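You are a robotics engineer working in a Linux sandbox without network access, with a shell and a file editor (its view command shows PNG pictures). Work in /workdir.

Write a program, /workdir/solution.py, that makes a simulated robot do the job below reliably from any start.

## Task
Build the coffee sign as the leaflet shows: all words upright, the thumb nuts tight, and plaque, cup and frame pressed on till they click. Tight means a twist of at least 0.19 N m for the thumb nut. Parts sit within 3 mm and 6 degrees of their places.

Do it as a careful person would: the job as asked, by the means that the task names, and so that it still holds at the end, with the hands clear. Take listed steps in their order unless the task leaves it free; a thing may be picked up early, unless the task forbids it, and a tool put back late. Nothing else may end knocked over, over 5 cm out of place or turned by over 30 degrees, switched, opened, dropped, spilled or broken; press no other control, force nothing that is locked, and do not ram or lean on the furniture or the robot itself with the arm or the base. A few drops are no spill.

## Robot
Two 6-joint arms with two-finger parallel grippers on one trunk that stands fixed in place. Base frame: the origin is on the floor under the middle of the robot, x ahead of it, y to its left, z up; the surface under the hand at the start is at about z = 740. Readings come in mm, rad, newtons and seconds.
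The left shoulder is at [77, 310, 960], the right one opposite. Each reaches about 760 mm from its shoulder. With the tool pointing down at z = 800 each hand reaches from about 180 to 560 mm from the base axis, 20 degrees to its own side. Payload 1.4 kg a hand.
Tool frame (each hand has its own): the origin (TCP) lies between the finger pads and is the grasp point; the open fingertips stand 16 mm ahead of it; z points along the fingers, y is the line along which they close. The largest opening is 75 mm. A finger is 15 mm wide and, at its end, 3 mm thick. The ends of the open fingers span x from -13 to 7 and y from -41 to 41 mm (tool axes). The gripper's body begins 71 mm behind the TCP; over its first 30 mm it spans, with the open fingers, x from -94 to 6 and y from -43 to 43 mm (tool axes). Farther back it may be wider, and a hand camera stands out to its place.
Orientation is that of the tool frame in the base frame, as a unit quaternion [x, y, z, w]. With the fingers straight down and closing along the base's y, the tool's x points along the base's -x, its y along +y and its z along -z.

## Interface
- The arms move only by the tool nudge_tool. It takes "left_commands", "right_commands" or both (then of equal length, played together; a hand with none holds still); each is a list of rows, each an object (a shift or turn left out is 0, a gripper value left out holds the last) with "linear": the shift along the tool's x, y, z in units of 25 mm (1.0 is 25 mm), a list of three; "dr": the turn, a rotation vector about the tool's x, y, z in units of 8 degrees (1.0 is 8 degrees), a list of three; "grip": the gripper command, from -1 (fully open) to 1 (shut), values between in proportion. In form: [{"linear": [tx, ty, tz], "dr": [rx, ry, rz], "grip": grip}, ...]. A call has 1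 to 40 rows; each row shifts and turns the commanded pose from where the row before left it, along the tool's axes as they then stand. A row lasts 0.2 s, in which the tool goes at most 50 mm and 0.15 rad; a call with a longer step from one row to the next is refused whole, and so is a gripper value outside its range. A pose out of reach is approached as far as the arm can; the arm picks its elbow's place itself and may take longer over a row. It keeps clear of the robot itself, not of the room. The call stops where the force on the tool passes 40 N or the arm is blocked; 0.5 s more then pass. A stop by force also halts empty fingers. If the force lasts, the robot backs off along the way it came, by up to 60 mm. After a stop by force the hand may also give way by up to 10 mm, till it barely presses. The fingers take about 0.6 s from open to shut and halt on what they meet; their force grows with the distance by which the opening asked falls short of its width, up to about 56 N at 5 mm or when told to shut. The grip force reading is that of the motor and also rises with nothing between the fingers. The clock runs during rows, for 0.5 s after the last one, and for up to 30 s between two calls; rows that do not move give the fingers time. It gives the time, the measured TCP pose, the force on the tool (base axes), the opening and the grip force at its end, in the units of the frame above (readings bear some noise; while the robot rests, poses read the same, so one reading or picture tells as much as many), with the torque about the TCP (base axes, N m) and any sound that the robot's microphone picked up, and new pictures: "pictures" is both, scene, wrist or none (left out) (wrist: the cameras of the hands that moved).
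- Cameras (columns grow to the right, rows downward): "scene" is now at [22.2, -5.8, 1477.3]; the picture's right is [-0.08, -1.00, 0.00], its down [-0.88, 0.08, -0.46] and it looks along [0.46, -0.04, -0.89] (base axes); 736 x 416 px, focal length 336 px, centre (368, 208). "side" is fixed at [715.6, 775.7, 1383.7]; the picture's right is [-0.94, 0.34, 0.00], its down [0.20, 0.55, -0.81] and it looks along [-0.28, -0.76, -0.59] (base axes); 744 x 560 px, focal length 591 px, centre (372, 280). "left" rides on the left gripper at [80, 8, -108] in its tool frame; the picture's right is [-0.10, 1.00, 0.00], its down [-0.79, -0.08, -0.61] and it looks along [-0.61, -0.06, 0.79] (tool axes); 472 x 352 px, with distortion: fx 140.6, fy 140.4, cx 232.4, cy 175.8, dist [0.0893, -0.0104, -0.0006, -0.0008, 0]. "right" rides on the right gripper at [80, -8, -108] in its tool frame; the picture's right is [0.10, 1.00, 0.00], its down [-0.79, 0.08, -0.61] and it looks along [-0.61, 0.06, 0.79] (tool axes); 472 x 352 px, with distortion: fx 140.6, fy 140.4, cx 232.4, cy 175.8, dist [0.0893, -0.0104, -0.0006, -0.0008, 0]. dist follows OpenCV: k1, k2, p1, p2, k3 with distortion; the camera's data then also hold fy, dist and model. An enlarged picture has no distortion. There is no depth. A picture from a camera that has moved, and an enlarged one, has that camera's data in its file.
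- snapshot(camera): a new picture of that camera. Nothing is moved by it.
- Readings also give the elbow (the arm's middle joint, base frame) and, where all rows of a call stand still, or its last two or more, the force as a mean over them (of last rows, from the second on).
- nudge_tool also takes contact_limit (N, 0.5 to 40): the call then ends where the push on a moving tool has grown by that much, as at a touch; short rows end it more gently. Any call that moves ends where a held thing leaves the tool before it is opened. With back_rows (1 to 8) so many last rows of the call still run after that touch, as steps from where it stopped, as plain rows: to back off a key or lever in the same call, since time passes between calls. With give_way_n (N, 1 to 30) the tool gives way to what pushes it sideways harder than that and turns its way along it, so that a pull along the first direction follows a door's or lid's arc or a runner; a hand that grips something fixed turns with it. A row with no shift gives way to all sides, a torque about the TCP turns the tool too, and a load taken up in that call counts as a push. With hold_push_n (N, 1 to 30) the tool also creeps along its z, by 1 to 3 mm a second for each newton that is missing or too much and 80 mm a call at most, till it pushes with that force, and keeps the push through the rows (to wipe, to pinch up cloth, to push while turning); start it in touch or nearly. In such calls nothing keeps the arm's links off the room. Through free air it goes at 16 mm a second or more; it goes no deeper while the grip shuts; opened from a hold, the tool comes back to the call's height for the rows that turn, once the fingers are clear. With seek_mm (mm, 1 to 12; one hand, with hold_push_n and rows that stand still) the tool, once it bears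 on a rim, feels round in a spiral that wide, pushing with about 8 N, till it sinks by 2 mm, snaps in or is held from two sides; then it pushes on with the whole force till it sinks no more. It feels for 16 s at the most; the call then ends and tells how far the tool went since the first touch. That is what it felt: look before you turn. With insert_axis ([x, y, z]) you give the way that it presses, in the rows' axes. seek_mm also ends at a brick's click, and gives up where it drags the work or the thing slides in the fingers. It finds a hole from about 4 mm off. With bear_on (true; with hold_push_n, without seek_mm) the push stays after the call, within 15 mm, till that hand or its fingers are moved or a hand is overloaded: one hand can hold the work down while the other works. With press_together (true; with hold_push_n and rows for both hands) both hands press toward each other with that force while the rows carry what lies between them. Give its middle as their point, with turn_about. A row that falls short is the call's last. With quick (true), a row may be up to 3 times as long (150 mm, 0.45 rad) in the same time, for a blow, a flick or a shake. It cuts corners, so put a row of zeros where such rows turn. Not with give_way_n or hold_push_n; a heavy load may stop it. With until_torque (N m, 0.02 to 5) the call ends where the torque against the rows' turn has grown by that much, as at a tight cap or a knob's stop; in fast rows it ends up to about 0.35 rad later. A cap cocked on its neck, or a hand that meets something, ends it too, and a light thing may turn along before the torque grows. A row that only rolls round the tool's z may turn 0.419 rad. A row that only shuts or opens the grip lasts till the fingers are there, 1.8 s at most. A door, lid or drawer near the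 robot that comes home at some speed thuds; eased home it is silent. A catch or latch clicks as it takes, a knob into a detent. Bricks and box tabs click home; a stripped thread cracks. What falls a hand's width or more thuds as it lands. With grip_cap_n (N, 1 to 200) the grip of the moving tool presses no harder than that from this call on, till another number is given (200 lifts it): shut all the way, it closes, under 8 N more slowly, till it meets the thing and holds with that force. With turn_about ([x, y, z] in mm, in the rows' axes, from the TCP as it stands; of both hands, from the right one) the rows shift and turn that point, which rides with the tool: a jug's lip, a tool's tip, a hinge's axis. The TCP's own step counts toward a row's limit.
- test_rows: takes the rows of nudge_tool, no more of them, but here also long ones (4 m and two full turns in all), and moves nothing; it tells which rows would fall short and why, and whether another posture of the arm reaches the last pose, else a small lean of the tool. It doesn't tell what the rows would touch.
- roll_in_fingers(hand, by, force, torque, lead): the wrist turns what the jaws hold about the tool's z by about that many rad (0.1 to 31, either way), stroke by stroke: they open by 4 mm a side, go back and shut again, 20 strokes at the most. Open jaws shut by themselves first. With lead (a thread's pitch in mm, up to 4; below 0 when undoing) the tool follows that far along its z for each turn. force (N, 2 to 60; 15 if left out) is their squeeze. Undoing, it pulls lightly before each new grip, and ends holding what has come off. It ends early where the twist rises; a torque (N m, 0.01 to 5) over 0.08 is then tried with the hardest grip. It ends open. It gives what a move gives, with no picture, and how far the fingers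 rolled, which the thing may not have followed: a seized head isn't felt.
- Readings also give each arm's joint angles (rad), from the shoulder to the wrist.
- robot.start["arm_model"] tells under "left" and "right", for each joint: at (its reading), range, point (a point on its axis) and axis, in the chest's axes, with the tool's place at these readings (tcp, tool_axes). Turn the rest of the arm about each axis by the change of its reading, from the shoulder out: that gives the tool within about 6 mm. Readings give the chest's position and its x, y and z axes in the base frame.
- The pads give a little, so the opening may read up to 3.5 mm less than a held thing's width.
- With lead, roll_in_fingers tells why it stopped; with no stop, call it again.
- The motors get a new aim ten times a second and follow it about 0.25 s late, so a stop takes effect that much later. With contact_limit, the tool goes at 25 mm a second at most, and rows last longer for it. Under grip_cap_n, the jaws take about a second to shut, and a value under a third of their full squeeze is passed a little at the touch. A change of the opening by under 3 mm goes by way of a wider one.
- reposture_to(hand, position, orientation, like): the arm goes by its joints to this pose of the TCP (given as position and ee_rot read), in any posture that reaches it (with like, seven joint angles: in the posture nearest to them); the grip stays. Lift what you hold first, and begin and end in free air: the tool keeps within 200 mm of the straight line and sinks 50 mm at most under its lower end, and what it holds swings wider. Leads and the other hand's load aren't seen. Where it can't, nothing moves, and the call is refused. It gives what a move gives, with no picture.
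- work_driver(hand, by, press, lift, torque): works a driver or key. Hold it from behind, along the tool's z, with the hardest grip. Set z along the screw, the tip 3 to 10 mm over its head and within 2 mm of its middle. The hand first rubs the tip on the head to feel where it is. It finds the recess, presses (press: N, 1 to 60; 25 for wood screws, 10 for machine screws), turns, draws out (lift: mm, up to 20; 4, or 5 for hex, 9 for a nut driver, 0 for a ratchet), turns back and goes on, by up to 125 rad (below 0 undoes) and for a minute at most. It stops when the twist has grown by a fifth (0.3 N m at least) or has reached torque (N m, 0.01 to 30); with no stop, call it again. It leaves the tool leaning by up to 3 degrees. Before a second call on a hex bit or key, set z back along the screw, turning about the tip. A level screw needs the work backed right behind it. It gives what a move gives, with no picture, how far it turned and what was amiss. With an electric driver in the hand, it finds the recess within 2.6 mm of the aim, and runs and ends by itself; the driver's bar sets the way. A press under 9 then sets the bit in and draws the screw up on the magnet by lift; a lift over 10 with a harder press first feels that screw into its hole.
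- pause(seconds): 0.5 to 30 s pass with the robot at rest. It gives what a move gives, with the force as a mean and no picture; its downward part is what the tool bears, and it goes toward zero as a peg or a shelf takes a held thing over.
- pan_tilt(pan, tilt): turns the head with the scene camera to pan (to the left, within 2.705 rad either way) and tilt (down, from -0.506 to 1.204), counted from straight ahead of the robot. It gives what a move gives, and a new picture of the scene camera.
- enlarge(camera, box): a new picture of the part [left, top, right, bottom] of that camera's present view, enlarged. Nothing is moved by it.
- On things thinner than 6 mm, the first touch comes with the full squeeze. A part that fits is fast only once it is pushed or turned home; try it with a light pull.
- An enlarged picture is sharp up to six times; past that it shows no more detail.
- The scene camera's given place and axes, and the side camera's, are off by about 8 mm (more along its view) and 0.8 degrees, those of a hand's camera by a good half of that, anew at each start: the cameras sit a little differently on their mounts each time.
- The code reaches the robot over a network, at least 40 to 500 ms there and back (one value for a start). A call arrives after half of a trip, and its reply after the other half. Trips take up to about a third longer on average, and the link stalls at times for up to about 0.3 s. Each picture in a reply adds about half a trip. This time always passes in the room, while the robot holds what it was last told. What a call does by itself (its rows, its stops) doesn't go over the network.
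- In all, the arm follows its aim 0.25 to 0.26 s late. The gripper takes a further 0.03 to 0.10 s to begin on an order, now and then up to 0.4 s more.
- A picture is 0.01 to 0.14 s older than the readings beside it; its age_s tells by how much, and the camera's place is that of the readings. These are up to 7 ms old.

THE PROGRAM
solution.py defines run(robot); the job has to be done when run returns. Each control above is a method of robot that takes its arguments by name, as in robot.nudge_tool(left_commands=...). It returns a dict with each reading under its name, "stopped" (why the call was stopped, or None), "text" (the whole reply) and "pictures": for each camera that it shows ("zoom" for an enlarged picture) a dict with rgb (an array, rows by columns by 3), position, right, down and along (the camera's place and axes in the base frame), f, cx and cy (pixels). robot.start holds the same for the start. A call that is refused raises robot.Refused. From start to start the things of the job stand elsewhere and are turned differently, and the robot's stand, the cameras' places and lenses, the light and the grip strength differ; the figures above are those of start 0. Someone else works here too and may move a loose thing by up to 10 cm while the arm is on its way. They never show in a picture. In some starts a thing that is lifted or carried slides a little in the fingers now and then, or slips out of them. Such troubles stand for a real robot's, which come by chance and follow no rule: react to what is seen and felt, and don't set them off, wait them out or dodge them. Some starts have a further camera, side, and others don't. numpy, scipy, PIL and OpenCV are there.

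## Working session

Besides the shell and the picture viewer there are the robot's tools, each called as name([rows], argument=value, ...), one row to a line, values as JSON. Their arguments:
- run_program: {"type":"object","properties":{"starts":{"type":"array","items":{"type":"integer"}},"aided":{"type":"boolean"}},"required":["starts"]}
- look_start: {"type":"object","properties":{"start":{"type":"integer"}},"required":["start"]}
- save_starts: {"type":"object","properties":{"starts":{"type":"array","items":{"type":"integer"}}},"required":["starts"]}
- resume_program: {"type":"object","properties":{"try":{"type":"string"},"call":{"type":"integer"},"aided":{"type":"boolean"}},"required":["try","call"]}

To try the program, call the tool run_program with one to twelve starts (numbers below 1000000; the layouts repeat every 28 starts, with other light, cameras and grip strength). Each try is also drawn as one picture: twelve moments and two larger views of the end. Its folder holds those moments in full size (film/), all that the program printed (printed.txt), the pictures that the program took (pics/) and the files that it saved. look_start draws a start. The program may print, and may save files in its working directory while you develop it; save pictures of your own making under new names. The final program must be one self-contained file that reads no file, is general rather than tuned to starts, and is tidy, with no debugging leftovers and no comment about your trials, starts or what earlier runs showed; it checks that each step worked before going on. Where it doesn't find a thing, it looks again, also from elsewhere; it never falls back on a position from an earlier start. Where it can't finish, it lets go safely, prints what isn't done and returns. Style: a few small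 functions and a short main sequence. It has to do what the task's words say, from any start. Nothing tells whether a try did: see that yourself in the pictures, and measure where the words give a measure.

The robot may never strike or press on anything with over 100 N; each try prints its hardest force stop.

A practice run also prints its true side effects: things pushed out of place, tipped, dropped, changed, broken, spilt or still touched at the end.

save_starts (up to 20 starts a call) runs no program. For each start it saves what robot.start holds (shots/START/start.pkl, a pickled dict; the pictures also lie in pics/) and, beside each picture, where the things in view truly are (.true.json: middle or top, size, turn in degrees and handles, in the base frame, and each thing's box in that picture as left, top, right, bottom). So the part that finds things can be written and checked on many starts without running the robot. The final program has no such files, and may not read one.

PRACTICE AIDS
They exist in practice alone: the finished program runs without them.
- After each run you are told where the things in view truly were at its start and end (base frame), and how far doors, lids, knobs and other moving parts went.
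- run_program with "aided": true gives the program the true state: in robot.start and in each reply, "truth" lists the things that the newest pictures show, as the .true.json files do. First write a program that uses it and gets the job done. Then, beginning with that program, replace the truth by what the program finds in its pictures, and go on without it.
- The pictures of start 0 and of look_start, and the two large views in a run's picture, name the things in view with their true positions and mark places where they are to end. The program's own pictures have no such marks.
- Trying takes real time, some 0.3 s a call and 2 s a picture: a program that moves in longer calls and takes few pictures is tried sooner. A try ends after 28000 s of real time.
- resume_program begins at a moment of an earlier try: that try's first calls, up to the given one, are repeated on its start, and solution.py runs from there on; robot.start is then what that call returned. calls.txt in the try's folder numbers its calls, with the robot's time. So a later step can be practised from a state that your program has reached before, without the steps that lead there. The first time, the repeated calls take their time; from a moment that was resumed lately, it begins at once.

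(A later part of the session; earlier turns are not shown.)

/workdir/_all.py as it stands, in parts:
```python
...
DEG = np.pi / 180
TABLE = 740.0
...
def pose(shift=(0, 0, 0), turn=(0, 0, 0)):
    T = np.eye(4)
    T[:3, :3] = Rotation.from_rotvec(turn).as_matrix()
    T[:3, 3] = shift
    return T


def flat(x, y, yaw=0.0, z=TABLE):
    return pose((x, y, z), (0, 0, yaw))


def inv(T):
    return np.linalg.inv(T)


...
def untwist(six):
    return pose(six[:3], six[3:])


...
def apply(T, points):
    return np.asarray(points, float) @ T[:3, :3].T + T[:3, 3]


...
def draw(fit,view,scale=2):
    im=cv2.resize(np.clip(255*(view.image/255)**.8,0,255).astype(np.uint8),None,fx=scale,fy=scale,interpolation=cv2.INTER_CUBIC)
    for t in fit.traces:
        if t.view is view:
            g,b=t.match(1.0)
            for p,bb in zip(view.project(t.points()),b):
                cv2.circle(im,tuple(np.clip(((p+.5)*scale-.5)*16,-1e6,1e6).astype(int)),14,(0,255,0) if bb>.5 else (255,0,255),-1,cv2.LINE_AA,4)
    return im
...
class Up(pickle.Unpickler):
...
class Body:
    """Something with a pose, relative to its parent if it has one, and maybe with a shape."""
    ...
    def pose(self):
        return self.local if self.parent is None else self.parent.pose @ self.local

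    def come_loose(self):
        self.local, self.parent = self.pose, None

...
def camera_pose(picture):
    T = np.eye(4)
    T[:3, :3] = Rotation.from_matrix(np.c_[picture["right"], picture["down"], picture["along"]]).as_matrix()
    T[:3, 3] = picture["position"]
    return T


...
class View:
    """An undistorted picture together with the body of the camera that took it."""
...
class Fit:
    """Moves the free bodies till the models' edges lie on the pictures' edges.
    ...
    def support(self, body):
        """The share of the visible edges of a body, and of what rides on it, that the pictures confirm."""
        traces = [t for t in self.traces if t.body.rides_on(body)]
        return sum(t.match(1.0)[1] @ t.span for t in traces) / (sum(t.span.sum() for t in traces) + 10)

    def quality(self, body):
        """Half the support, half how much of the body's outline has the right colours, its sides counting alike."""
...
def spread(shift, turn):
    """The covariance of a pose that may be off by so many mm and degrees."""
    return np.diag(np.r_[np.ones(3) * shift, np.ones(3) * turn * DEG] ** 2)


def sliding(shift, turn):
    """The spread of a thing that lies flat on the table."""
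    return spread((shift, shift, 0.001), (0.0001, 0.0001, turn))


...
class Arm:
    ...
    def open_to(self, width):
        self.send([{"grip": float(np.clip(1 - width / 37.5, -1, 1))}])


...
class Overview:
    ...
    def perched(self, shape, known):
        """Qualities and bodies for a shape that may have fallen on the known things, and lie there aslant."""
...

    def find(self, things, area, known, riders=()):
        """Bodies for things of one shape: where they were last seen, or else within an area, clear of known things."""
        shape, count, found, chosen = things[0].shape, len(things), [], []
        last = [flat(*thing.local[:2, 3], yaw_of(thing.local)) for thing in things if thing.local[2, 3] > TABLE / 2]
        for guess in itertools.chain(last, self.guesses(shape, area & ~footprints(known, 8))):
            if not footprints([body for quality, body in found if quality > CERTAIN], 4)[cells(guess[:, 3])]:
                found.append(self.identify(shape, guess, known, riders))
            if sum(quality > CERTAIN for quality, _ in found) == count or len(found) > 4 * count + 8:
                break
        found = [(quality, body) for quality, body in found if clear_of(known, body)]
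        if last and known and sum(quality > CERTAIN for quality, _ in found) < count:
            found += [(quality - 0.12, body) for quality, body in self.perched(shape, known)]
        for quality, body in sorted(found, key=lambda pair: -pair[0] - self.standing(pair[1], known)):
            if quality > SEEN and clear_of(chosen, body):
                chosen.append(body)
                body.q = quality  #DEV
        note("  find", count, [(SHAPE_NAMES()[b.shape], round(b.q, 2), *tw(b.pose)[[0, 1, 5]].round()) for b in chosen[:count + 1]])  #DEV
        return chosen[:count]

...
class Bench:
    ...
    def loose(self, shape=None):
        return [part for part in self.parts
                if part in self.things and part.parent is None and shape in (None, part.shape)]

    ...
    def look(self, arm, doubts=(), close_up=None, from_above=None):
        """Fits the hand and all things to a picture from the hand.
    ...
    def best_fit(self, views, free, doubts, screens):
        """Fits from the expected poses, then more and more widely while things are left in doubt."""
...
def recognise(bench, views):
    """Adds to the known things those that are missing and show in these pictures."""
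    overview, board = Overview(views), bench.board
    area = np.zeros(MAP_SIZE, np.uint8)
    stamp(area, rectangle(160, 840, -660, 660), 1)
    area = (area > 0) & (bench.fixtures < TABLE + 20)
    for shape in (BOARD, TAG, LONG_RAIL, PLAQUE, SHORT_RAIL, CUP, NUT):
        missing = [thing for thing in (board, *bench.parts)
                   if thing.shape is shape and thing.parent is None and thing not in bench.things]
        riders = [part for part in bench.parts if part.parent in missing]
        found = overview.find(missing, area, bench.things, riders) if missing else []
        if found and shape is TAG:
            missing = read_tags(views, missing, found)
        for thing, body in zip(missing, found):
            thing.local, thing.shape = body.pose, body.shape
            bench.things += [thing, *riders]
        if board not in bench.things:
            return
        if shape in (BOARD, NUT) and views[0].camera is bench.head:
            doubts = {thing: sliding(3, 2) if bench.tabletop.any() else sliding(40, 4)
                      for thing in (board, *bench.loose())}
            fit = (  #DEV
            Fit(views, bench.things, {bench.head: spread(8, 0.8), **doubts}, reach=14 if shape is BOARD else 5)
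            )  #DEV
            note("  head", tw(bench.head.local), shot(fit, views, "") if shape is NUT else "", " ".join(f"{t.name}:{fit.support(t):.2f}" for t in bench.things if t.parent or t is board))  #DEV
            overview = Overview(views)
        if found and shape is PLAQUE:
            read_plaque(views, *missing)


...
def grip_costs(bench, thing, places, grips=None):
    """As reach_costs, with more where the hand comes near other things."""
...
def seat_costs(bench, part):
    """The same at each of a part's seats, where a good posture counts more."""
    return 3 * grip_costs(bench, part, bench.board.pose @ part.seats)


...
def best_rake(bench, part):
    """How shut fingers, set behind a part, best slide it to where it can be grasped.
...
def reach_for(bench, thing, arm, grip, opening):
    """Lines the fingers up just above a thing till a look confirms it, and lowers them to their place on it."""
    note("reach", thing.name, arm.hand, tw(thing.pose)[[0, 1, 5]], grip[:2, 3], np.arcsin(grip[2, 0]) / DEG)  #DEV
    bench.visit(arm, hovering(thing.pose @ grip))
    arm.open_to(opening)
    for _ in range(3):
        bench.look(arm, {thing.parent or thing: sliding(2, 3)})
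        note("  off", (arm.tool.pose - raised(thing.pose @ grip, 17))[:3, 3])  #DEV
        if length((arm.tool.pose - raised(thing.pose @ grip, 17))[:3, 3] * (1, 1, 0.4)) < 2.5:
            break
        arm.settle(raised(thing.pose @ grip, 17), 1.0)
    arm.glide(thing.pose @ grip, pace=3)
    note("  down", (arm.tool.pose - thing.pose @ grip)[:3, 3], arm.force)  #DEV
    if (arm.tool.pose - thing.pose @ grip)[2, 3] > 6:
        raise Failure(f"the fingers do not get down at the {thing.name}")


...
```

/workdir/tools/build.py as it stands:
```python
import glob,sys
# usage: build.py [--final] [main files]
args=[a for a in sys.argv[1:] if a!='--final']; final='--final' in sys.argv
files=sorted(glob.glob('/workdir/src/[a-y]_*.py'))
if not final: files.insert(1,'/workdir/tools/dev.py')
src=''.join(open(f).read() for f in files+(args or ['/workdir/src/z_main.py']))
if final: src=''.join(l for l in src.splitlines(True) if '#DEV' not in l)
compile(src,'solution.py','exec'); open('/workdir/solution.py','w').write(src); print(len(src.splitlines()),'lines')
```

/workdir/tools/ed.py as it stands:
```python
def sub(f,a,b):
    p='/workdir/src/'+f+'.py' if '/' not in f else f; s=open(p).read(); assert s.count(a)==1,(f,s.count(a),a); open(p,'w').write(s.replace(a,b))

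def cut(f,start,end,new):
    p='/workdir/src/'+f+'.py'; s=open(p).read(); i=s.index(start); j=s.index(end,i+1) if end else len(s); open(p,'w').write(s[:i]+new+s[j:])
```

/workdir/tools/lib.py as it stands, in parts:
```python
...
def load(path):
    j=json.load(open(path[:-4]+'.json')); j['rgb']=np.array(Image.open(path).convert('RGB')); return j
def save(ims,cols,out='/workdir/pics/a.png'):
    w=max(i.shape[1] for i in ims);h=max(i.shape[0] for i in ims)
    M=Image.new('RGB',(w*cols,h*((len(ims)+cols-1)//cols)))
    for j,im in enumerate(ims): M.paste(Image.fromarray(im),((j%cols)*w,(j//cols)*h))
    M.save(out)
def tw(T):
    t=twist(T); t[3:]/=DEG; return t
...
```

```bash
cd /workdir && cat > exp/d10.py <<'E'
# offline: survey from a saved state and saved tiles:  run state firstpic
exec(open('/workdir/tools/lib.py').read())
shot=lambda *a:''
run,n,first=sys.argv[1],int(sys.argv[2]),int(sys.argv[3])
b=Up(open(f'/workdir/runs/{run}/state{n}.pkl','rb')).load()
for a in b.arms:
    if a.held: a.held.come_loose(); a.held=None
fs=[f for f in sorted(glob.glob(f'/workdir/runs/{run}/pics/*.png'),key=lambda f:int(os.path.basename(f).split('_')[0])) if int(os.path.basename(f).split('_')[0])>=first]
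k=[i for i,f in enumerate(fs) if 'scene' in f][0]
ps=[load(f) for f in fs[k+1:k+7]]
b.head.parent.local=camera_pose(ps[0]); views=[View(p,b.head) for p in ps]
b.things=[]; t0=time.time(); recognise(b,views); print(time.time()-t0)
for t in b.things: print(t.name,tw(t.pose))
save([draw(Fit([v],b.things,{},reach=3),v,1) for v in views],3,'/tmp/a.png')
E
(OMP_NUM_THREADS=1 python3 exp/d9.py old tag cup plaque rail > /tmp/old.txt 2>&1 &) ; sleep 8
python3 - <<'E'
exec(open('/workdir/tools/ed.py').read())
sub('i_find','''    def find(self, things, area, known, riders=()):
        """Bodies for things of one shape: where they were last seen, or else within an area, clear of known things."""
''','''    def find(self, things, area, known, expected, riders):
        """Bodies for things of one shape: where they were last seen, or else within an area.

        They lie clear of the known things, or on top of these or of those that are expected but not yet found.
        """
''')
sub('i_find','self.perched(shape, known)]','self.perched(shape, known + expected)]')
sub('l_survey','''        found = overview.find(missing, area, bench.things, riders) if missing else []
''','''        expected = [part for part in bench.parts if part not in bench.things and abs(part.pose[2, 3] - TABLE) < 0.5]
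        found = overview.find(missing, area, bench.things, expected, riders) if missing else []
''')
E
OMP_NUM_THREADS=1 python3 exp/d10.py 043_start176 124 140 | cut -c1-200
```

```text
  find 1 [('BOARD', 0.9, 446.0, 59.0, -96.0)]
  head [-0.39 -2.78 -5.29  0.04  0.17 -0.11]  board:0.89 CO tag:0.89 FF tag:0.93
  perched TAG 0.67 True [522.03 367.45 750.41 -12.34  -7.04 -74.98]
  perched TAG 0.38 True [497.34 364.9  750.9  -16.42  12.14  97.33]
  perched TAG 0.61 False [438.15 109.55 763.56   1.13   0.49 174.33]
  perched TAG 0.41 True [482.18  53.93 772.57  10.69  -4.44 -95.76]
  perched TAG 0.45 False [435.84  85.18 764.63  -1.57  -2.95 175.5 ]
  perched TAG 0.25 True [445.45  82.99 764.57   0.85  -1.07 144.75]
  find 1 [('TAG', 0.55, 522.0, 367.0, -75.0)]
  tags [[0.0, -0.51, 0.36]]
  perched LONG_RAIL 0.46 False [ 491.88 -174.66  751.03  -17.57    0.02    2.78]
  perched LONG_RAIL 0.6 False [ 478.52 -175.19  750.84  -16.83    1.26    2.67]
  perched LONG_RAIL 0.34 True [ 441.49 -110.51  751.      5.82   44.03  170.25]
  perched LONG_RAIL 0.35 True [339.83  77.72 740.05  -1.79  -2.01  84.7 ]
  perched LONG_RAIL 0.41 False [ 442.27 -177.19  751.27  -17.78   -1.58    3.16]
  perched LONG_RAIL 0.28 False [337.68  43.49 749.11 -34.74 -28.23  80.6 ]
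  find 2 [('LONG_RAIL', 0.7, 499.0, -188.0, 3.0), ('LONG_RAIL', 0.67, 461.0, -126.0, 175.0), ('LONG_RAIL', 0.48, 484.0, -174.0, 3.0)]
  find 1 [('PLAQUE', 0.98, 275.0, 106.0, -67.0)]
  ink [4.727506, 5.34369]
  perched SHORT_RAIL 0.4 True [ 536.48 -284.25  739.81   -3.95   -0.67    9.62]
  perched SHORT_RAIL 0.57 False [ 426.29 -178.    751.17  -17.67   -2.49    3.37]
  perched SHORT_RAIL 0.55 False [ 535.45 -173.21  749.3   -19.17    2.94    2.27]
  perched SHORT_RAIL 0.5 False [ 493.89 -175.38  748.01  -17.96    2.41    2.48]
  perched SHORT_RAIL 0.29 True [ 462.29 -209.22  748.97   -1.44  -44.71  169.03]
  perched SHORT_RAIL 0.54 False [ 443.56 -177.33  751.18  -18.69   -0.91    3.18]
  find 2 [('SHORT_RAIL', 0.81, 484.0, -233.0, 175.0), ('SHORT_RAIL', 0.75, 554.0, -295.0, 9.0)]
  perched CUP 0.52 True [ 330.98 -111.39  753.81   -2.09    7.09  175.94]
  perched CUP 0.2 True [ 457.71  143.89  764.49   -0.74    0.05 -177.43]
  perched CUP 0.33 True [ 368.79 -187.38  753.95    0.76   -1.15 -177.04]
  perched CUP 0.32 True [452.31 121.78 764.28   2.32  -0.77  -5.58]
  perched CUP 0.44 False [428.38 152.98 764.32   0.62  -4.33  -4.41]
  perched CUP 0.3 True [ 406.98 -218.71  753.89    1.43   -0.32  175.64]
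  find 1 [('CUP', 0.8, 347.0, -331.0, 64.0)]
  perched NUT_ON_RIM 0.51 True [451.58 117.78 764.34  -2.57   0.58 -26.24]
  perched NUT_ON_RIM 0.69 True [ 457.23   65.47  764.17    1.78   -1.09 -101.06]
  perched NUT_ON_RIM 0.7 True [454.66  40.67 764.28   2.2   -1.37 -99.3 ]
  perched NUT 0.49 True [257.35 134.88 753.63   2.34   1.47 125.66]
  perched NUT_ON_RIM 0.38 True [494.3  368.49 771.3    0.24   0.78 175.52]
  perched NUT_ON_RIM 0.49 True [453.93 142.68 764.28  -1.46   0.31 -23.08]
  find 3 [('NUT', 0.89, 360.0, 338.0, 4.0), ('NUT', 0.83, 297.0, 276.0, 56.0), ('NUT_ON_RIM', 0.58, 455.0, 41.0, -99.0), ('NUT_ON_RIM', 0.57, 457.0, 65.0, -101.0)]
  head [-0.79 -3.2  -5.5   0.01  0.21 -0.11]  board:0.89 CO tag:0.90 FF tag:0.93
28.86344814300537
board [445.57  59.06 740.    -0.    -0.   -95.51]
CO tag [471.98 134.87 754.    -0.    -0.   -95.51]
FF tag [464.48  57.23 754.    -0.    -0.   -95.51]
EE tag [521.8  367.84 750.33 -12.3   -7.17 -75.98]
upper rail [ 499.02 -188.47  740.      0.     -0.      2.88]
lower rail [ 460.84 -126.45  740.     -0.      0.    175.32]
plaque [275.4  106.29 740.     0.    -0.   -67.47]
left rail [ 483.58 -233.03  740.      0.     -0.    174.86]
right rail [ 553.6  -295.64  740.      0.      0.      9.33]
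cup [ 346.83 -331.15  740.     -0.      0.     64.03]
CO nut [360.25 337.64 740.     0.    -0.     3.66]
FF nut [296.9  275.78 740.     0.    -0.    55.54]
EE nut [454.59  40.61 764.27   2.2   -1.37 -99.35]
```

```bash
cd /workdir && cat > exp/d11.py <<'E'
exec(open('/workdir/tools/lib.py').read())
b=Up(open(f'/workdir/runs/043_start176/state140.pkl','rb')).load()
out=[]
for prior in (untwist(np.array([521.8,367.84,750.33,-12.3*DEG,-7.17*DEG,-75.98*DEG])),flat(526,373,-80*DEG)):
  for doubt in (sliding(2,3),spread(2,3)):
    cur=prior
    for n in (33,34):
        d=pickle.load(open(f'/workdir/runs/043_start176/dbg/{n:03d}.pkl','rb'))
        im,f,c,name,cp,cl=d['views'][0]
        tool=Body(cp@inv(cl)); cam=Body(cl,None,tool); v=View.__new__(View); v.camera,v.f,v.screens,v.centre,v.image=cam,f,[],c,np.float32(im); v.size=np.array(v.image.shape[1::-1])
        b.things=[Body(T,globals()[s],name=nm) for nm,s,T,p in d['things']]
        tag=[t for t in b.things if t.name=='EE tag'][0]; tag.local=cur
        hull=[Body(inv(b.arms[0].tool.pose)@h.pose,h.shape,tool) for h in b.arms[0].hull]
        fit=b.best_fit([v],{tool:spread(0.7,0.2)},{tag:doubt},hull)
        print(n,round(fit.support(tag),2),round(fit.quality(tag),2),tw(tag.pose),np.arccos(tag.pose[2,2])/DEG); cur=tag.local
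        out.append(draw(fit,v,1)[80:260,150:330].repeat(2,0).repeat(2,1))
save(out,4,'/tmp/a.png')
E
OMP_NUM_THREADS=1 python3 exp/d11.py; cat /tmp/old.txt
```

```text
33 0.82 0.86 [521.32 369.56 749.95 -12.21  -7.46 -78.35] 13.210958245930032
34 0.78 0.83 [521.68 369.14 750.03 -12.23  -7.39 -77.76] 13.210958302512065
33 0.84 0.88 [521.28 369.29 749.8  -14.63 -10.47 -78.21] 16.608083226601988
  poor [0.88, 0.63, 0.83]
34 0.83 0.88 [522.01 368.63 748.8  -15.11 -11.37 -78.01] 17.474477447498113
  poor [0.53, 0.5, 0.48]
33 0.54 0.53 [525.07 371.03 740.    -0.    -0.   -80.71] nan
  poor [0.41, 0.41, 0.38]
34 0.42 0.41 [526.02 370.19 740.    -0.    -0.   -81.04] nan
  poor [0.7, 0.73]
33 0.7 0.75 [522.22 369.62 746.66  -6.06  -5.43 -80.03] 7.488505652401339
  poor [0.88, 0.6, 0.83]
34 0.82 0.88 [522.34 368.56 748.44 -14.4  -10.85 -78.12] 16.65614425284311
0 start0/drops/111 CO tag z 753.0 tilt 8 | ('TAG', array([ 3.,  0., -8.]), 0) [0.31, 0.25, 0.25] missing [] 19
1 start0/drops/436 FF tag z 773.0 tilt 22 | ('TAG', array([ 1.,  0., -1.]), 22) [0.78, 0.44, 0.36] missing [] 20/workdir/exp/d11.py:15: RuntimeWarning: invalid value encountered in arccos
  print(n,round(fit.support(tag),2),round(fit.quality(tag),2),tw(tag.pose),np.arccos(tag.pose[2,2])/DEG); cur=tag.local
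```

View /tmp/a.png

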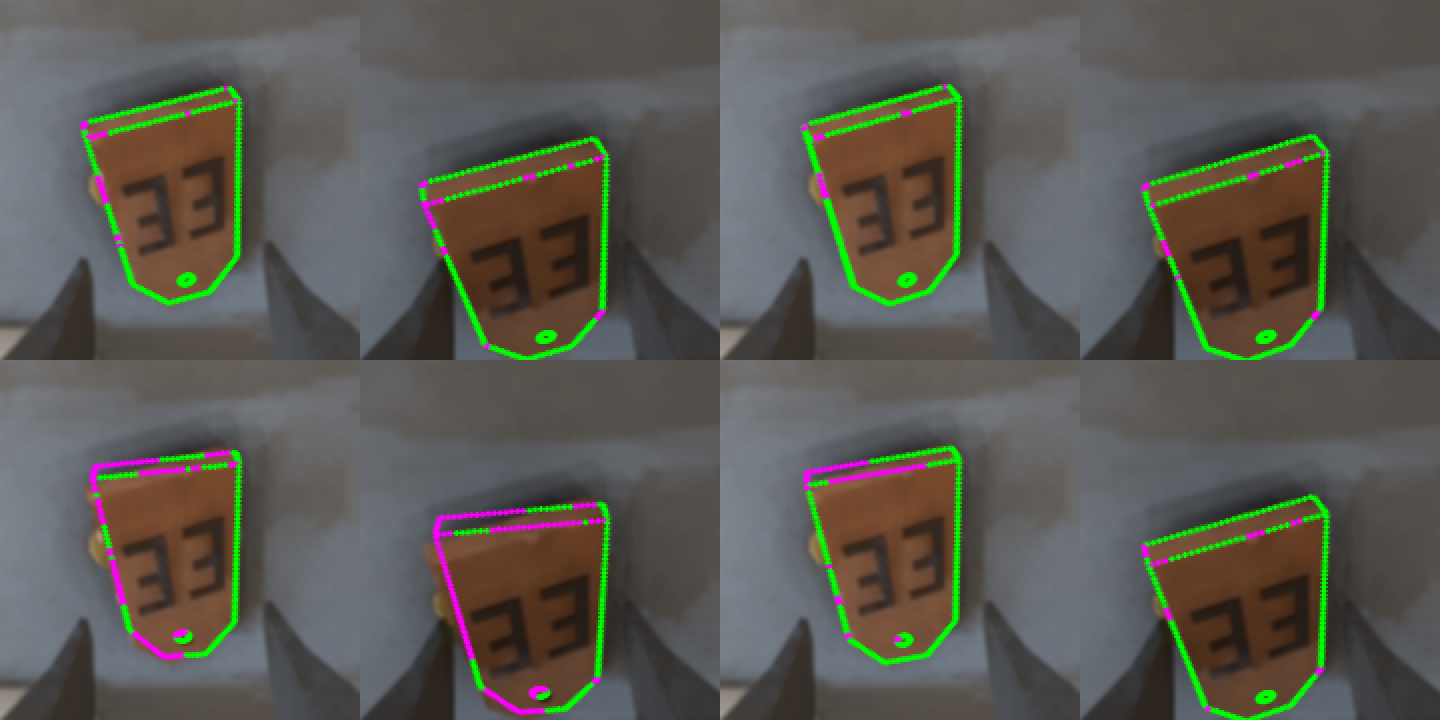

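```bash
cd /workdir && cat src/c_kit.py | sed -n 1,60p; grep -n "class Grips" -A45 src/*.py | cut -d- -f3- | head -70; cat > exp/d12.py <<'E'
exec(open('/workdir/tools/lib.py').read())
b=Up(open(f'/workdir/runs/043_start176/state140.pkl','rb')).load()
t=b.parts[2]
for six in ([521.8,367.84,750.33,-12.3,-7.17,-75.98],[522.01,368.63,748.8,-15.11,-11.37,-78.01]):
    t.local=untwist(np.array(six)*(1,1,1,DEG,DEG,DEG))
    here,there=grip_costs(b,t,t.pose),seat_costs(b,t)
    print(here.min(),there.min(),(here+there.min(0)).min(), apply(t.pose,t.shape.corners)[:,2].min())
    a,g,e=best_rake(b,t); print(a.hand,tw(t.pose@g),tw(e),tw(e@g))
E
OMP_NUM_THREADS=1 python3 exp/d12.py; cat /tmp/old.txt
```

```text
# ---------------------------------------------------------------- the kit

BOARD_TOP, PEG_TOP, THREAD_TOP, STUD_TOP = 14.0, 21.5, 31.0, 37.0
TAG_THICK, THICK, NUT_WIDTH = 10.4, 13.6, 25.1
STUDS = [(x, 57.0) for x in (-78.0, 0, 78.0)]
TAG_PEGS = [(x, -20.0) for x, _ in STUDS]
SNAP_PEGS = ([(sx * 100.0, sy * 92.7) for sx in (-1, 1) for sy in (-1, 1)]
             + [(sx * 132.7, sy * 55.0) for sx in (-1, 1) for sy in (-1, 1)]
             + [(-77.0, -62.0), (13.0, -62.0), (71.0, -60.0), (85.0, -60.0)])
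TAG_HOLE = 38.0


def pin(x, y, top, radius, tip):
    return np.r_[prism(circle(x, y, radius), BOARD_TOP, top - 1.7), prism(circle(x, y, tip), top)], WARM


def nut_shape(quarters):
    """A thumb nut as it rests when rolled by some quarter turns about its x axis, along which it has two flats."""
    roll = np.array([quarters * np.pi / 2, 0, 0])
    rest = pose((0, 0, NUT_WIDTH / 2 if quarters % 2 else THICK / 2), roll) @ flat(0, 0, 15 * DEG, -THICK / 2)
    solids = [prism(circle(0, 0, 13, 12), 3.8, THICK), prism(circle(0, 0, 6.8), 0, 3.8)]
    holes = [(apply(rest, (0, 0, THICK)), 3.35, roll), (rest[:3, 3], 3.35, roll + (np.pi, 0, 0))]
    return Shape([(apply(rest, corners), LIGHT) for corners in solids[:1 + quarters]], holes[:1 + quarters], 1.5)


BOARD = Shape([(prism(rectangle(-140, 140, -100, 100), 0, BOARD_TOP), DARK)]
              + [pin(x, y, STUD_TOP, 3.0, 2.0) for x, y in STUDS]
              + [pin(x, y, BOARD_TOP + 5.5, 2.88, 1.4) for x, y in TAG_PEGS]
              + [pin(x, y, PEG_TOP, 2.88, 1.4) for x, y in SNAP_PEGS], spacing=4.0)
TAG = Shape([(prism([(-28, -54), (28, -54), (28, 30), (12, 54), (-12, 54), (-28, 30)], 0, TAG_THICK), WARM)],
            holes=[((0, TAG_HOLE, TAG_THICK), 3.55)])
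NUT, NUT_ON_RIM, NUT_UPSIDE_DOWN = (nut_shape(quarters) for quarters in range(3))
PLAQUE = Shape([(prism(rectangle(-68, 68, -12, 12), 0, THICK), LIGHT)])
CUP = Shape([(prism(rectangle(-14, 14, -11, 11), 0, THICK), WARM),
             (prism(rectangle(-19.4, 19.4, -15, -11), 0, THICK), WARM),
             (prism(circle(18.6, 2, 7.3, 24), 0, THICK), WARM)], holes=[((18.6, 2, THICK), 4.0)], spacing=1.5)
LONG_RAIL = Shape([(prism(rectangle(-140, 140, -7.45, 7.45), 0, 14), WARM)], spacing=2.5)
SHORT_RAIL = Shape([(prism(rectangle(-84.7, 84.7, -7.45, 7.45), 0, 14), WARM)], spacing=2.5)
RAIL_HOLES = {LONG_RAIL: (-100, 100), SHORT_RAIL: (-55, 55)}


def seats(x, y, yaws=(0,), z=BOARD_TOP):
    return np.array([flat(x, y, yaw * DEG, z) for yaw in yaws])


# The parts in the leaflet's order: name, shape, and the poses on the board that are right for it.
WORDS = dict(zip(("CO", "FF", "EE"), STUDS))
PARTS = [*((f"{word} tag", TAG, seats(x, y - TAG_HOLE)) for word, (x, y) in WORDS.items()),
         *((f"{word} nut", NUT, seats(x, y, range(0, 360, 30), THREAD_TOP)) for word, (x, y) in WORDS.items()),
         ("cup", CUP, seats(78, -60)),
         ("plaque", PLAQUE, seats(-32, -62)),
         ("upper rail", LONG_RAIL, seats(0, 92.7, (0, 180))),
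         ("lower rail", LONG_RAIL, seats(0, -92.7, (0, 180))),
         ("left rail", SHORT_RAIL, seats(-132.7, 0, (90, -90))),
         ("right rail", SHORT_RAIL, seats(132.7, 0, (90, -90)))]
PLAQUE_INK = [(23, 0.5), (-28, 3), (-8, -1), (3, -4.5), (-49, -5)]      # printed spots whose opposites are blank


src/f_kin.py:69:class Grips:
    """The ways to set the fingers on a thing: tool poses in the thing's axes, and what each costs.

    places tell where the fingertips may go, the best first. The hand may lean by some angles about an axis,
    as a rule the line along which the fingers close, so that their pads stay upright.
    """

    def __init__(self, width, places, yaws=range(0, 360, 30), axis=(0, 1, 0),
                 leans=(28, 22, 12, 0, -10, -20, -29, -37, -44)):
        poses, costs = [], []
        for (x, y, z), yaw, lean in itertools.product(places, yaws, leans):
            tool = pose(turn=np.multiply(axis, lean * DEG)) @ FINGERS_DOWN @ pose((-1, 0, -11))
            lowest = min(apply(tool, tip.corners)[:, 2].min() for tip, _ in FINGERS.values())
            poses.append(flat(x, y, yaw * DEG, z - lowest) @ tool)
            costs.append((lean / 25) ** 2 + (length(np.subtract((x, y), places[0][:2])) / 30) ** 2)
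        self.poses, self.costs = np.array(poses), np.array(costs)
        self.width, self.opening = width, width + SPARE_OPENING if width else 0


def along(*offsets, height=2.0):
    return [(0, 0, height)] + [(sign * offset, 0, height) for offset in offsets for sign in (-1, 1)]


GRIPS = {TAG: Grips(56, [(0, y, 2) for y in (0, 20, -20, -40)], (-90, 90)),
         NUT: Grips(NUT_WIDTH, along(height=4.5)),
         NUT_ON_RIM: Grips(NUT_WIDTH, [(0, -2, 8)], (-90, 90), leans=(32, 20, 0, -20, -37, -50)),
         NUT_UPSIDE_DOWN: Grips(NUT_WIDTH, along(), leans=(28, 12, 0, -20, -37, -48)),
         PLAQUE: Grips(24, along(25, 50), (0, 180)),
         CUP: Grips(26, [(0, -2, 2)], (0, 180)),
         LONG_RAIL: Grips(15, along(30, 60, 90), (0, 180)),
         SHORT_RAIL: Grips(15, along(30, 60), (0, 180))}
HANDLES = [Grips(6, [(*STUDS[1], BOARD_TOP + 3)]), Grips(6, [(*SNAP_PEGS[9], BOARD_TOP + 1)])]
OVER_PEGS = {shape: [Grips(0, [(x, 0, THICK + 2)]) for x in pegs]
             for shape, pegs in {CUP: (0,), PLAQUE: (-45, 45), **RAIL_HOLES}.items()}


0.16000000000000003 1.8133333333333335 2.417777777777778 741.8570507191416
left [509.66 416.35 759.11 103.   133.08  -7.56] [532.58 325.21 759.89 -12.3   -7.17 -75.98] [520.44 373.72 768.68 103.   133.08  -7.56]
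0.16000000000000003 1.8133333333333335 2.417777777777778 738.5001071318786
left [591.99 386.57 762.15  98.51 125.48  -2.23] [477.91 360.27 752.   -15.11 -11.37 -78.01] [547.89 378.21 765.36  98.51 125.48  -2.23]
0 start0/drops/111 CO tag z 753.0 tilt 8 | ('TAG', array([ 3.,  0., -8.]), 0) [0.31, 0.25, 0.25] missing [] 19
1 start0/drops/436 FF tag z 773.0 tilt 22 | ('TAG', array([ 1.,  0., -1.]), 22) [0.78, 0.44, 0.36] missing [] 20
```

```bash
cd /workdir && python3 - <<'E'
exec(open('/workdir/tools/ed.py').read())
sub('p_act','''    arm.open_to(opening)
    for _ in range(3):
        bench.look(arm, {thing.parent or thing: sliding(2, 3)})
''','''    arm.open_to(opening)
    aslant = thing in bench.loose() and bench.retries in (2, 4)      # what keeps being missed may lie on something
    for _ in range(3):
        bench.look(arm, {thing.parent or thing: spread(2, 3) if aslant else sliding(2, 3)})
''')
E
cat /tmp/old.txt; pgrep -f d9.py; OMP_NUM_THREADS=1 timeout 400 python3 exp/d9.py new tag cup plaque rail
```

```text
0 start0/drops/111 CO tag z 753.0 tilt 8 | ('TAG', array([ 3.,  0., -8.]), 0) [0.31, 0.25, 0.25] missing [] 19
1 start0/drops/436 FF tag z 773.0 tilt 22 | ('TAG', array([ 1.,  0., -1.]), 22) [0.78, 0.44, 0.36] missing [] 20
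13276
0 start0/drops/111 CO tag z 753.0 tilt 8 | ('TAG', array([ 3.,  0., -8.]), 0) [0.41, 0.31, 0.28] missing [] 22
1 start0/drops/436 FF tag z 773.0 tilt 22 | ('TAG', array([ 1.,  0., -1.]), 22) [0.78, 0.44, 0.36] missing [] 19
2 start1/drops/149 FF tag z 767.0 tilt 12 | None [0.44, 0.32, 0.31] missing [] 45
3 start1/drops/74 CO tag z 775.0 tilt 15 | ('TAG', array([ 0., -1.,  1.]), 15) [0.96, 0.43, 0.33] missing [] 42
4 start10/drops/1131 lower rail z 772.0 tilt 0 | ('LONG_RAIL', array([ 0., -0., -1.]), 1) [0.77, 0.61, 0.48] missing [] 21
5 start10/drops/1295 left rail z 785.0 tilt 0 | ('SHORT_RAIL', array([ 22.,  10., -36.]), 5) [0.91, 0.45, 0.43] missing [] 16
6 start10/drops/254 FF tag z 772.0 tilt 13 | ('TAG', array([-1., -0.,  2.]), 14) [0.78, 0.78, 0.77] missing [] 22
7 start10/drops/320 EE tag z 770.0 tilt 0 | None [] missing [] 22
8 start10/drops/624 cup z 767.0 tilt 90 | None [] missing [] 15
9 start10/drops/776 plaque z 766.0 tilt 90 | None [] missing ['cup'] 15
10 start12/drops/185 FF tag z 778.0 tilt 15 | ('TAG', array([ 0., -0., -0.]), 13) [0.72, 0.58, 0.35] missing [] 31
11 start12/drops/2582 left rail z 771.0 tilt 98 | ('SHORT_RAIL', array([  -6., -374.,  -24.]), 0) [0.78, 0.78] missing [] 7
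12 start12/drops/275 EE tag z 764.0 tilt 20 | None [] missing [] 21
13 start12/drops/94 CO tag z 765.0 tilt 6 | ('TAG', array([ 1., -0.,  1.]), 6) [0.98, 0.33, 0.3] missing [] 33
14 start2/drops/116 CO tag z 765.0 tilt 11 | ('TAG', array([-1.,  0.,  0.]), 11) [0.97, 0.42, 0.39] missing [] 19
15 start2/drops/176 FF tag z 766.0 tilt 14 | ('TAG', array([ 0.,  1., -0.]), 13) [0.79, 0.79, 0.43] missing [] 16
16 start2/drops/723 cup z 754.0 tilt 145 | ('CUP', array([ 1., -1., -7.]), 0) [] missing [] 8
17 start2/drops/784 plaque z 769.0 tilt 16 | None [] missing [] 12
```

```bash
cd /workdir && ps aux | grep d9 | head -3; cat /tmp/old.txt
```

```text
agent    13364  0.0  0.0   4320  2684 ?        S    08:05   0:00 grep d9
0 start0/drops/111 CO tag z 753.0 tilt 8 | ('TAG', array([ 3.,  0., -8.]), 0) [0.31, 0.25, 0.25] missing [] 19
1 start0/drops/436 FF tag z 773.0 tilt 22 | ('TAG', array([ 1.,  0., -1.]), 22) [0.78, 0.44, 0.36] missing [] 20
2 start1/drops/149 FF tag z 767.0 tilt 12 | None [0.45, 0.31, 0.31] missing [] 43
3 start1/drops/74 CO tag z 775.0 tilt 15 | ('TAG', array([ 0., -1.,  1.]), 15) [0.96, 0.31, 0.28] missing [] 38
4 start10/drops/1131 lower rail z 772.0 tilt 0 | ('LONG_RAIL', array([ 0., -0., -1.]), 1) [0.77, 0.61, 0.53] missing [] 22
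5 start10/drops/1295 left rail z 785.0 tilt 0 | ('SHORT_RAIL', array([ 22.,  10., -36.]), 5) [0.91, 0.45, 0.43] missing [] 17
6 start10/drops/254 FF tag z 772.0 tilt 13 | ('TAG', array([-1., -0.,  2.]), 14) [0.78, 0.78, 0.77] missing [] 20
7 start10/drops/320 EE tag z 770.0 tilt 0 | None [] missing [] 20
8 start10/drops/624 cup z 767.0 tilt 90 | None [] missing [] 15
9 start10/drops/776 plaque z 766.0 tilt 90 | None [] missing ['cup'] 16
10 start12/drops/185 FF tag z 778.0 tilt 15 | ('TAG', array([ 0., -0., -0.]), 13) [0.72, 0.58, 0.35] missing [] 30
11 start12/drops/2582 left rail z 771.0 tilt 98 | ('SHORT_RAIL', array([  -6., -374.,  -24.]), 0) [0.78, 0.78, 0.63] missing [] 7
12 start12/drops/275 EE tag z 764.0 tilt 20 | None [] missing [] 22
13 start12/drops/94 CO tag z 765.0 tilt 6 | ('TAG', array([ 1., -0.,  1.]), 6) [0.98, 0.47, 0.35] missing [] 28
14 start2/drops/116 CO tag z 765.0 tilt 11 | ('TAG', array([-1.,  0.,  0.]), 11) [0.97, 0.42, 0.38] missing [] 17
15 start2/drops/176 FF tag z 766.0 tilt 14 | ('TAG', array([ 0.,  1., -0.]), 13) [0.79, 0.79, 0.43] missing [] 13
16 start2/drops/723 cup z 754.0 tilt 145 | ('CUP', array([ 1., -1., -7.]), 0) [] missing [] 10
17 start2/drops/784 plaque z 769.0 tilt 16 | None [] missing [] 12
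18 start5/drops/306 FF tag z 771.0 tilt 12 | ('TAG', array([-0.,  0., -1.]), 13) [0.96, 0.65, 0.48] missing ['plaque'] 34
19 start5/drops/989 lower rail z 759.0 tilt 23 | ('LONG_RAIL', array([-1., -0.,  1.]), 30) [0.87, 0.63, 0.6] missing [] 34
20 start7/drops/561 cup z 754.0 tilt 47 | ('CUP', array([ 2.,  3., -7.]), 0) [] missing [] 30
```

View /tmp/new.png

```text
The path /tmp/new.png does not exist. Please provide a valid path.
```

```bash
cd /workdir && for k in 0 2 7 12; do echo == $k; grep -E 'TAG|tags|head' /tmp/d9_${k}new.txt | cut -c1-170; done; echo == 17; grep PLAQUE /tmp/d9_17new.txt; echo == 5;  grep SHORT /tmp/d9_5new.txt; sleep 45; tail -n +22 /tmp/old.txt; ls /tmp/old.png
```

```text
== 0
  head [ 0.1  -1.97 -5.39  0.19  0.58 -0.33]  board:0.83
  perched TAG 0.41 True [435.92 362.49 752.5   -4.03  -1.35 117.7 ]
  perched TAG 0.16 True [ 288.8    37.71  753.95    1.58   -0.1  -158.66]
  perched TAG 0.31 True [ 392.61 -470.32  753.93    3.67   -5.37   90.7 ]
  perched TAG 0.2 True [286.61  61.88 753.7   -0.44   1.23  17.71]
  perched TAG 0.28 True [ 484.43  302.44  750.56   -1.2     2.76 -176.4 ]
  perched TAG 0.16 True [ 373.86 -497.42  749.35    8.62   14.06 -171.26]
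  find 3 [('TAG', 0.96, 481.0, 360.0, -151.0), ('TAG', 0.8, 512.0, 255.0, -89.0), ('TAG', 0.68, 447.0, 149.0, -42.0)]
  tags [[0.0, 0.83, -0.12], [0.0, -0.5, 0.16], [0.0, -0.64, -0.24]]
  head [ 0.76 -2.67 -5.64  0.14  0.54 -0.31] #1 board:0.83
== 2
  head [ 0.22  1.1  -0.74  0.54 -1.01  0.77]  board:0.77 CO tag:0.66
  perched TAG 0.31 True [ 417.23 -173.55  770.62    7.26  -26.43   85.79]
  perched TAG 0.25 True [ 437.51 -199.33  769.17  -12.97   -1.96  -22.47]
  perched TAG 0.26 True [ 408.61 -176.09  770.31   -0.55  -22.54   74.48]
  perched TAG 0.31 True [ 421.18 -211.76  778.     31.39    5.39  163.94]
  perched TAG 0.44 True [ 365.65 -393.51  754.21   -3.24   -0.43  -93.1 ]
  perched TAG 0.32 True [ 405.99 -443.55  753.98    2.33   -0.99   95.47]
  find 2 [('TAG', 0.95, 493.0, 74.0, -93.0)]
  tags [[0.0, -0.4, 0.32]]
  head [-1.47  0.26 -0.76  0.48 -0.91  0.74] #3 board:0.77 CO tag:0.66
== 7
  head [ 2.84 -4.9  -7.85  0.48 -0.51  0.02]  board:0.77 CO tag:0.69 FF tag:0.67
  head [ 4.23 -5.12 -7.8   0.46 -0.59  0.04] #8 board:0.76 CO tag:0.69 FF tag:0.67
== 12
  head [ 2.47 -6.06 -9.4  -0.8   0.02 -0.25]  board:0.84 CO tag:0.91 FF tag:0.85
  head [ 1.61 -6.02 -9.45 -0.8   0.07 -0.26] #13 board:0.84 CO tag:0.91 FF tag:0.85
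== 17
== 5
  perched SHORT_RAIL 0.43 True [542.25 -31.94 739.97   3.27   1.45  68.5 ]
  perched SHORT_RAIL 0.39 True [ 523.04 -166.65  749.82   28.95   20.14   65.49]
  perched SHORT_RAIL 0.45 True [ 499.44 -131.99  740.27    5.79    4.85   67.03]
  perched SHORT_RAIL 0.91 True [453.68 178.85 742.25  -1.66  -4.92  -2.16]
  perched SHORT_RAIL 0.31 True [531.27 -57.62 747.68 -20.53 -17.32  67.79]
  perched SHORT_RAIL 0.41 True [524.31 -73.94 740.2    4.38   2.88  67.16]
  find 2 [('SHORT_RAIL', 0.79, 454.0, 179.0, -2.0), ('SHORT_RAIL', 0.74, 524.0, -383.0, 10.0), ('SHORT_RAIL', 0.46, 407.0, -562.0, 91.0)]
21 start7/drops/712 lower rail z 759.0 tilt 11 | ('LONG_RAIL', array([  3.,  -6., -12.]), 0) [] missing [] 28
22 start7/drops/97 CO tag z 759.0 tilt 31 | ('TAG', array([ 0., -0.,  1.]), 31) [0.96, 0.28, 0.15] missing [] 25ls: cannot access '/tmp/old.png': No such file or directory
```

```bash
cd /workdir && pkill -f d9.py; python3 tools/build.py --final && awk 'length>120' solution.py; grep -n -E 'DEV|note\(|shot\(|\.q\b|start[0-9]|open\(' solution.py; python3 - <<'E'
import ast,re,collections
s=open('/workdir/solution.py').read(); t=ast.parse(s)
names=set()
for n in ast.walk(t):
    if isinstance(n,(ast.FunctionDef,ast.ClassDef)): names.add(n.name)
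    if isinstance(n,ast.Name) and isinstance(n.ctx,ast.Store): names.add(n.id)
    if isinstance(n,ast.Attribute) and isinstance(n.ctx,ast.Store): names.add(n.attr)
    if isinstance(n,ast.alias): names.add(n.asname or n.name)
    if isinstance(n,ast.arg): names.add(n.arg)
c=collections.Counter(re.findall(r'\w+',s))
print([n for n in names if c[n]<2])
for f in ast.walk(t):
    if isinstance(f,ast.FunctionDef):
        used={n.id for n in ast.walk(f) if isinstance(n,ast.Name) and isinstance(n.ctx,ast.Load)}
        st={n.id for n in ast.walk(f) if isinstance(n,ast.Name) and isinstance(n.ctx,ast.Store)}|{a.arg for a in f.args.args}
        if st-used-{'_'}: print(f.name,st-used)
print(sorted([(f.end_lineno-f.lineno,f.name) for f in ast.walk(t) if isinstance(f,ast.FunctionDef)])[-6:])
E
sed -n 1,175p solution.py
```

```text
1694 lines
[]
[(22, 'guesses'), (22, 'look'), (22, 'search'), (24, 'stopover'), (25, 'recognise'), (27, 'fetch')]
"""Builds the coffee tag sign in the leaflet's order: tags, thumb nuts, cup, plaque and frame.

Everything is located by fitting the edges of simple solid models to enlarged pictures; the same fits correct the
soft arms' readings. Each part is lined up over its pins by the hand's camera, and is checked by sight, by its click
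or by the twist that it takes. The main sequence is at the end of the file.

Lengths are in mm, angles in rad, poses are 4 x 4 matrices.
"""
import contextlib
import itertools
import re

import cv2
import numpy as np
from scipy import linalg, ndimage, optimize
from scipy.spatial import ConvexHull, KDTree
from scipy.spatial.transform import Rotation

DEG = np.pi / 180
TABLE = 740.0


class Failure(Exception):
    """A step did not work."""


# ---------------------------------------------------------------- poses

def pose(shift=(0, 0, 0), turn=(0, 0, 0)):
    T = np.eye(4)
    T[:3, :3] = Rotation.from_rotvec(turn).as_matrix()
    T[:3, 3] = shift
    return T


def flat(x, y, yaw=0.0, z=TABLE):
    return pose((x, y, z), (0, 0, yaw))


def inv(T):
    return np.linalg.inv(T)


def twist(T):
    """A pose as six numbers: its shift and its rotation vector."""
    return np.r_[T[:3, 3], Rotation.from_matrix(T[:3, :3]).as_rotvec()]


def untwist(six):
    return pose(six[:3], six[3:])


def between(start, end, shift, turn):
    """Poses that lead straight from one to another in steps of at most this shift and turn."""
    way = twist(inv(start) @ end)
    count = int(max(length(way[:3]) / shift, length(way[3:]) / turn)) + 1
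    return [start @ untwist(way * (k + 1) / count) for k in range(count)]


def apply(T, points):
    return np.asarray(points, float) @ T[:3, :3].T + T[:3, 3]


def raised(T, height):
    return pose((0, 0, height)) @ T


def yaw_of(T):
    return np.arctan2(T[1, 0], T[0, 0])


def adjoint(T):
    """Takes a small motion from the axes of a pose to the axes that the pose is given in."""
    R = T[:3, :3]
    return np.block([[R, np.cross(T[:3, 3], R.T).T], [0 * R, R]])


def unit(v):
    return v / (np.linalg.norm(v, axis=-1, keepdims=True) + 1e-12)


def length(v):
    return np.linalg.norm(v, axis=-1)


# ---------------------------------------------------------------- solid models

WARM, DARK, LIGHT, PLAIN, FINGER = range(5)     # how a surface differs from what is seen behind it


def circle(x, y, radius, corners=16):
    angles = np.arange(corners) * 2 * np.pi / corners
    return np.c_[x + radius * np.cos(angles), y + radius * np.sin(angles)]


def rectangle(x0, x1, y0, y1):
    return np.array([(x0, y0), (x1, y0), (x1, y1), (x0, y1)], float)


def prism(outline, *heights):
    return np.array([(x, y, z) for z in heights for x, y in outline], float)


def hull_edges(corners):
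    """The edges of a convex solid: both ends and the normals of the two faces that meet there."""
    hull = ConvexHull(corners)
    for face, neighbours in enumerate(hull.neighbors):
        for k, other in enumerate(neighbours):
            normals = hull.equations[[face, other], :3]
            if face < other and normals[0] @ normals[1] < 0.9999:
                yield (*corners[np.delete(hull.simplices[face], k)], *normals[np.argsort(-normals[:, 2])])


def hole_edges(centre, radius, turn=(0, 0, 0)):
    """The edges round a hole that opens upward, or as it is turned."""
    mouth = pose(centre, turn)
    rim = apply(mouth, prism(circle(0, 0, radius, 24), 0))
    for a, b in zip(rim, np.roll(rim, 1, axis=0)):
        yield a, b, mouth[:3, 2], unit(centre - (a + b) / 2)


class Shape:
    """Convex solids, each given as (corners, shade), with round holes; keeps points along their edges."""

    def __init__(self, solids, holes=(), spacing=2.0):
        edges = [(edge, shade, k) for k, (corners, shade) in enumerate(solids) for edge in hull_edges(corners)]
        edges += [(edge, LIGHT, -1) for hole in holes for edge in hole_edges(*hole)]
        rows = []
        for (a, b, upper, lower), shade, k in edges:
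            count = max(1, round(length(b - a) / spacing))
            rows += [np.r_[a + (b - a) * (i + 0.5) / count, (b - a) / count, upper, lower, shade, k]
                     for i in range(count)]
        rows = np.array(rows)
        self.points, self.steps, self.upper, self.lower = np.split(rows[:, :12], 4, axis=1)
        self.shade, self.solid = rows[:, 12:].T.astype(int)
        self.solids = [corners for corners, _ in solids]
        self.faces = [np.unique(ConvexHull(corners).equations.round(5), axis=0) for corners in self.solids]
        self.corners = np.vstack(self.solids)
        self.outline = self.corners[ConvexHull(self.corners[:, :2]).vertices, :2]

    def hides(self, eye, points, margin):
        """Which points lie behind the shape, grown by the margin, as seen from the eye."""
        hidden = np.zeros(len(points), bool)
        rays = eye - points
        for corners, faces in zip(self.solids, self.faces):
            middle = corners.mean(0)
            near = np.flatnonzero(length(np.cross(middle - points, unit(rays)))
                                  < length(corners - middle).max() + 2 * abs(margin))
            gap = points[near] @ faces[:, :3].T + faces[:, 3] - margin
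            rate = rays[near] @ faces[:, :3].T + 1e-9
            enter = np.where(rate < 0, -gap / rate, 0).max(1, initial=0)
            leave = np.where(rate > 0, -gap / rate, 1).min(1, initial=1)
            hidden[near] |= enter < leave
        return hidden

    def edges_seen(self, eye):
        """The edge points that show from the eye, and whether each lies on the shape's outline."""
        rays = eye - self.points
        upper, lower = (rays * self.upper).sum(1) > 0, (rays * self.lower).sum(1) > 0
        sharp = (self.upper * self.lower).sum(1) < 0.5
        seen = np.flatnonzero((upper != lower) | (upper & sharp))
        beside = self.points[seen] + (0.7, 0.7, -0.15) * unit(self.upper[seen] + self.lower[seen])
        seen = seen[np.where(self.solid[seen] < 0, upper[seen], ~self.hides(eye, beside, -0.05))]
        return seen, (upper != lower)[seen]


# ---------------------------------------------------------------- the kit

BOARD_TOP, PEG_TOP, THREAD_TOP, STUD_TOP = 14.0, 21.5, 31.0, 37.0
TAG_THICK, THICK, NUT_WIDTH = 10.4, 13.6, 25.1
STUDS = [(x, 57.0) for x in (-78.0, 0, 78.0)]
TAG_PEGS = [(x, -20.0) for x, _ in STUDS]
SNAP_PEGS = ([(sx * 100.0, sy * 92.7) for sx in (-1, 1) for sy in (-1, 1)]
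             + [(sx * 132.7, sy * 55.0) for sx in (-1, 1) for sy in (-1, 1)]
             + [(-77.0, -62.0), (13.0, -62.0), (71.0, -60.0), (85.0, -60.0)])
```

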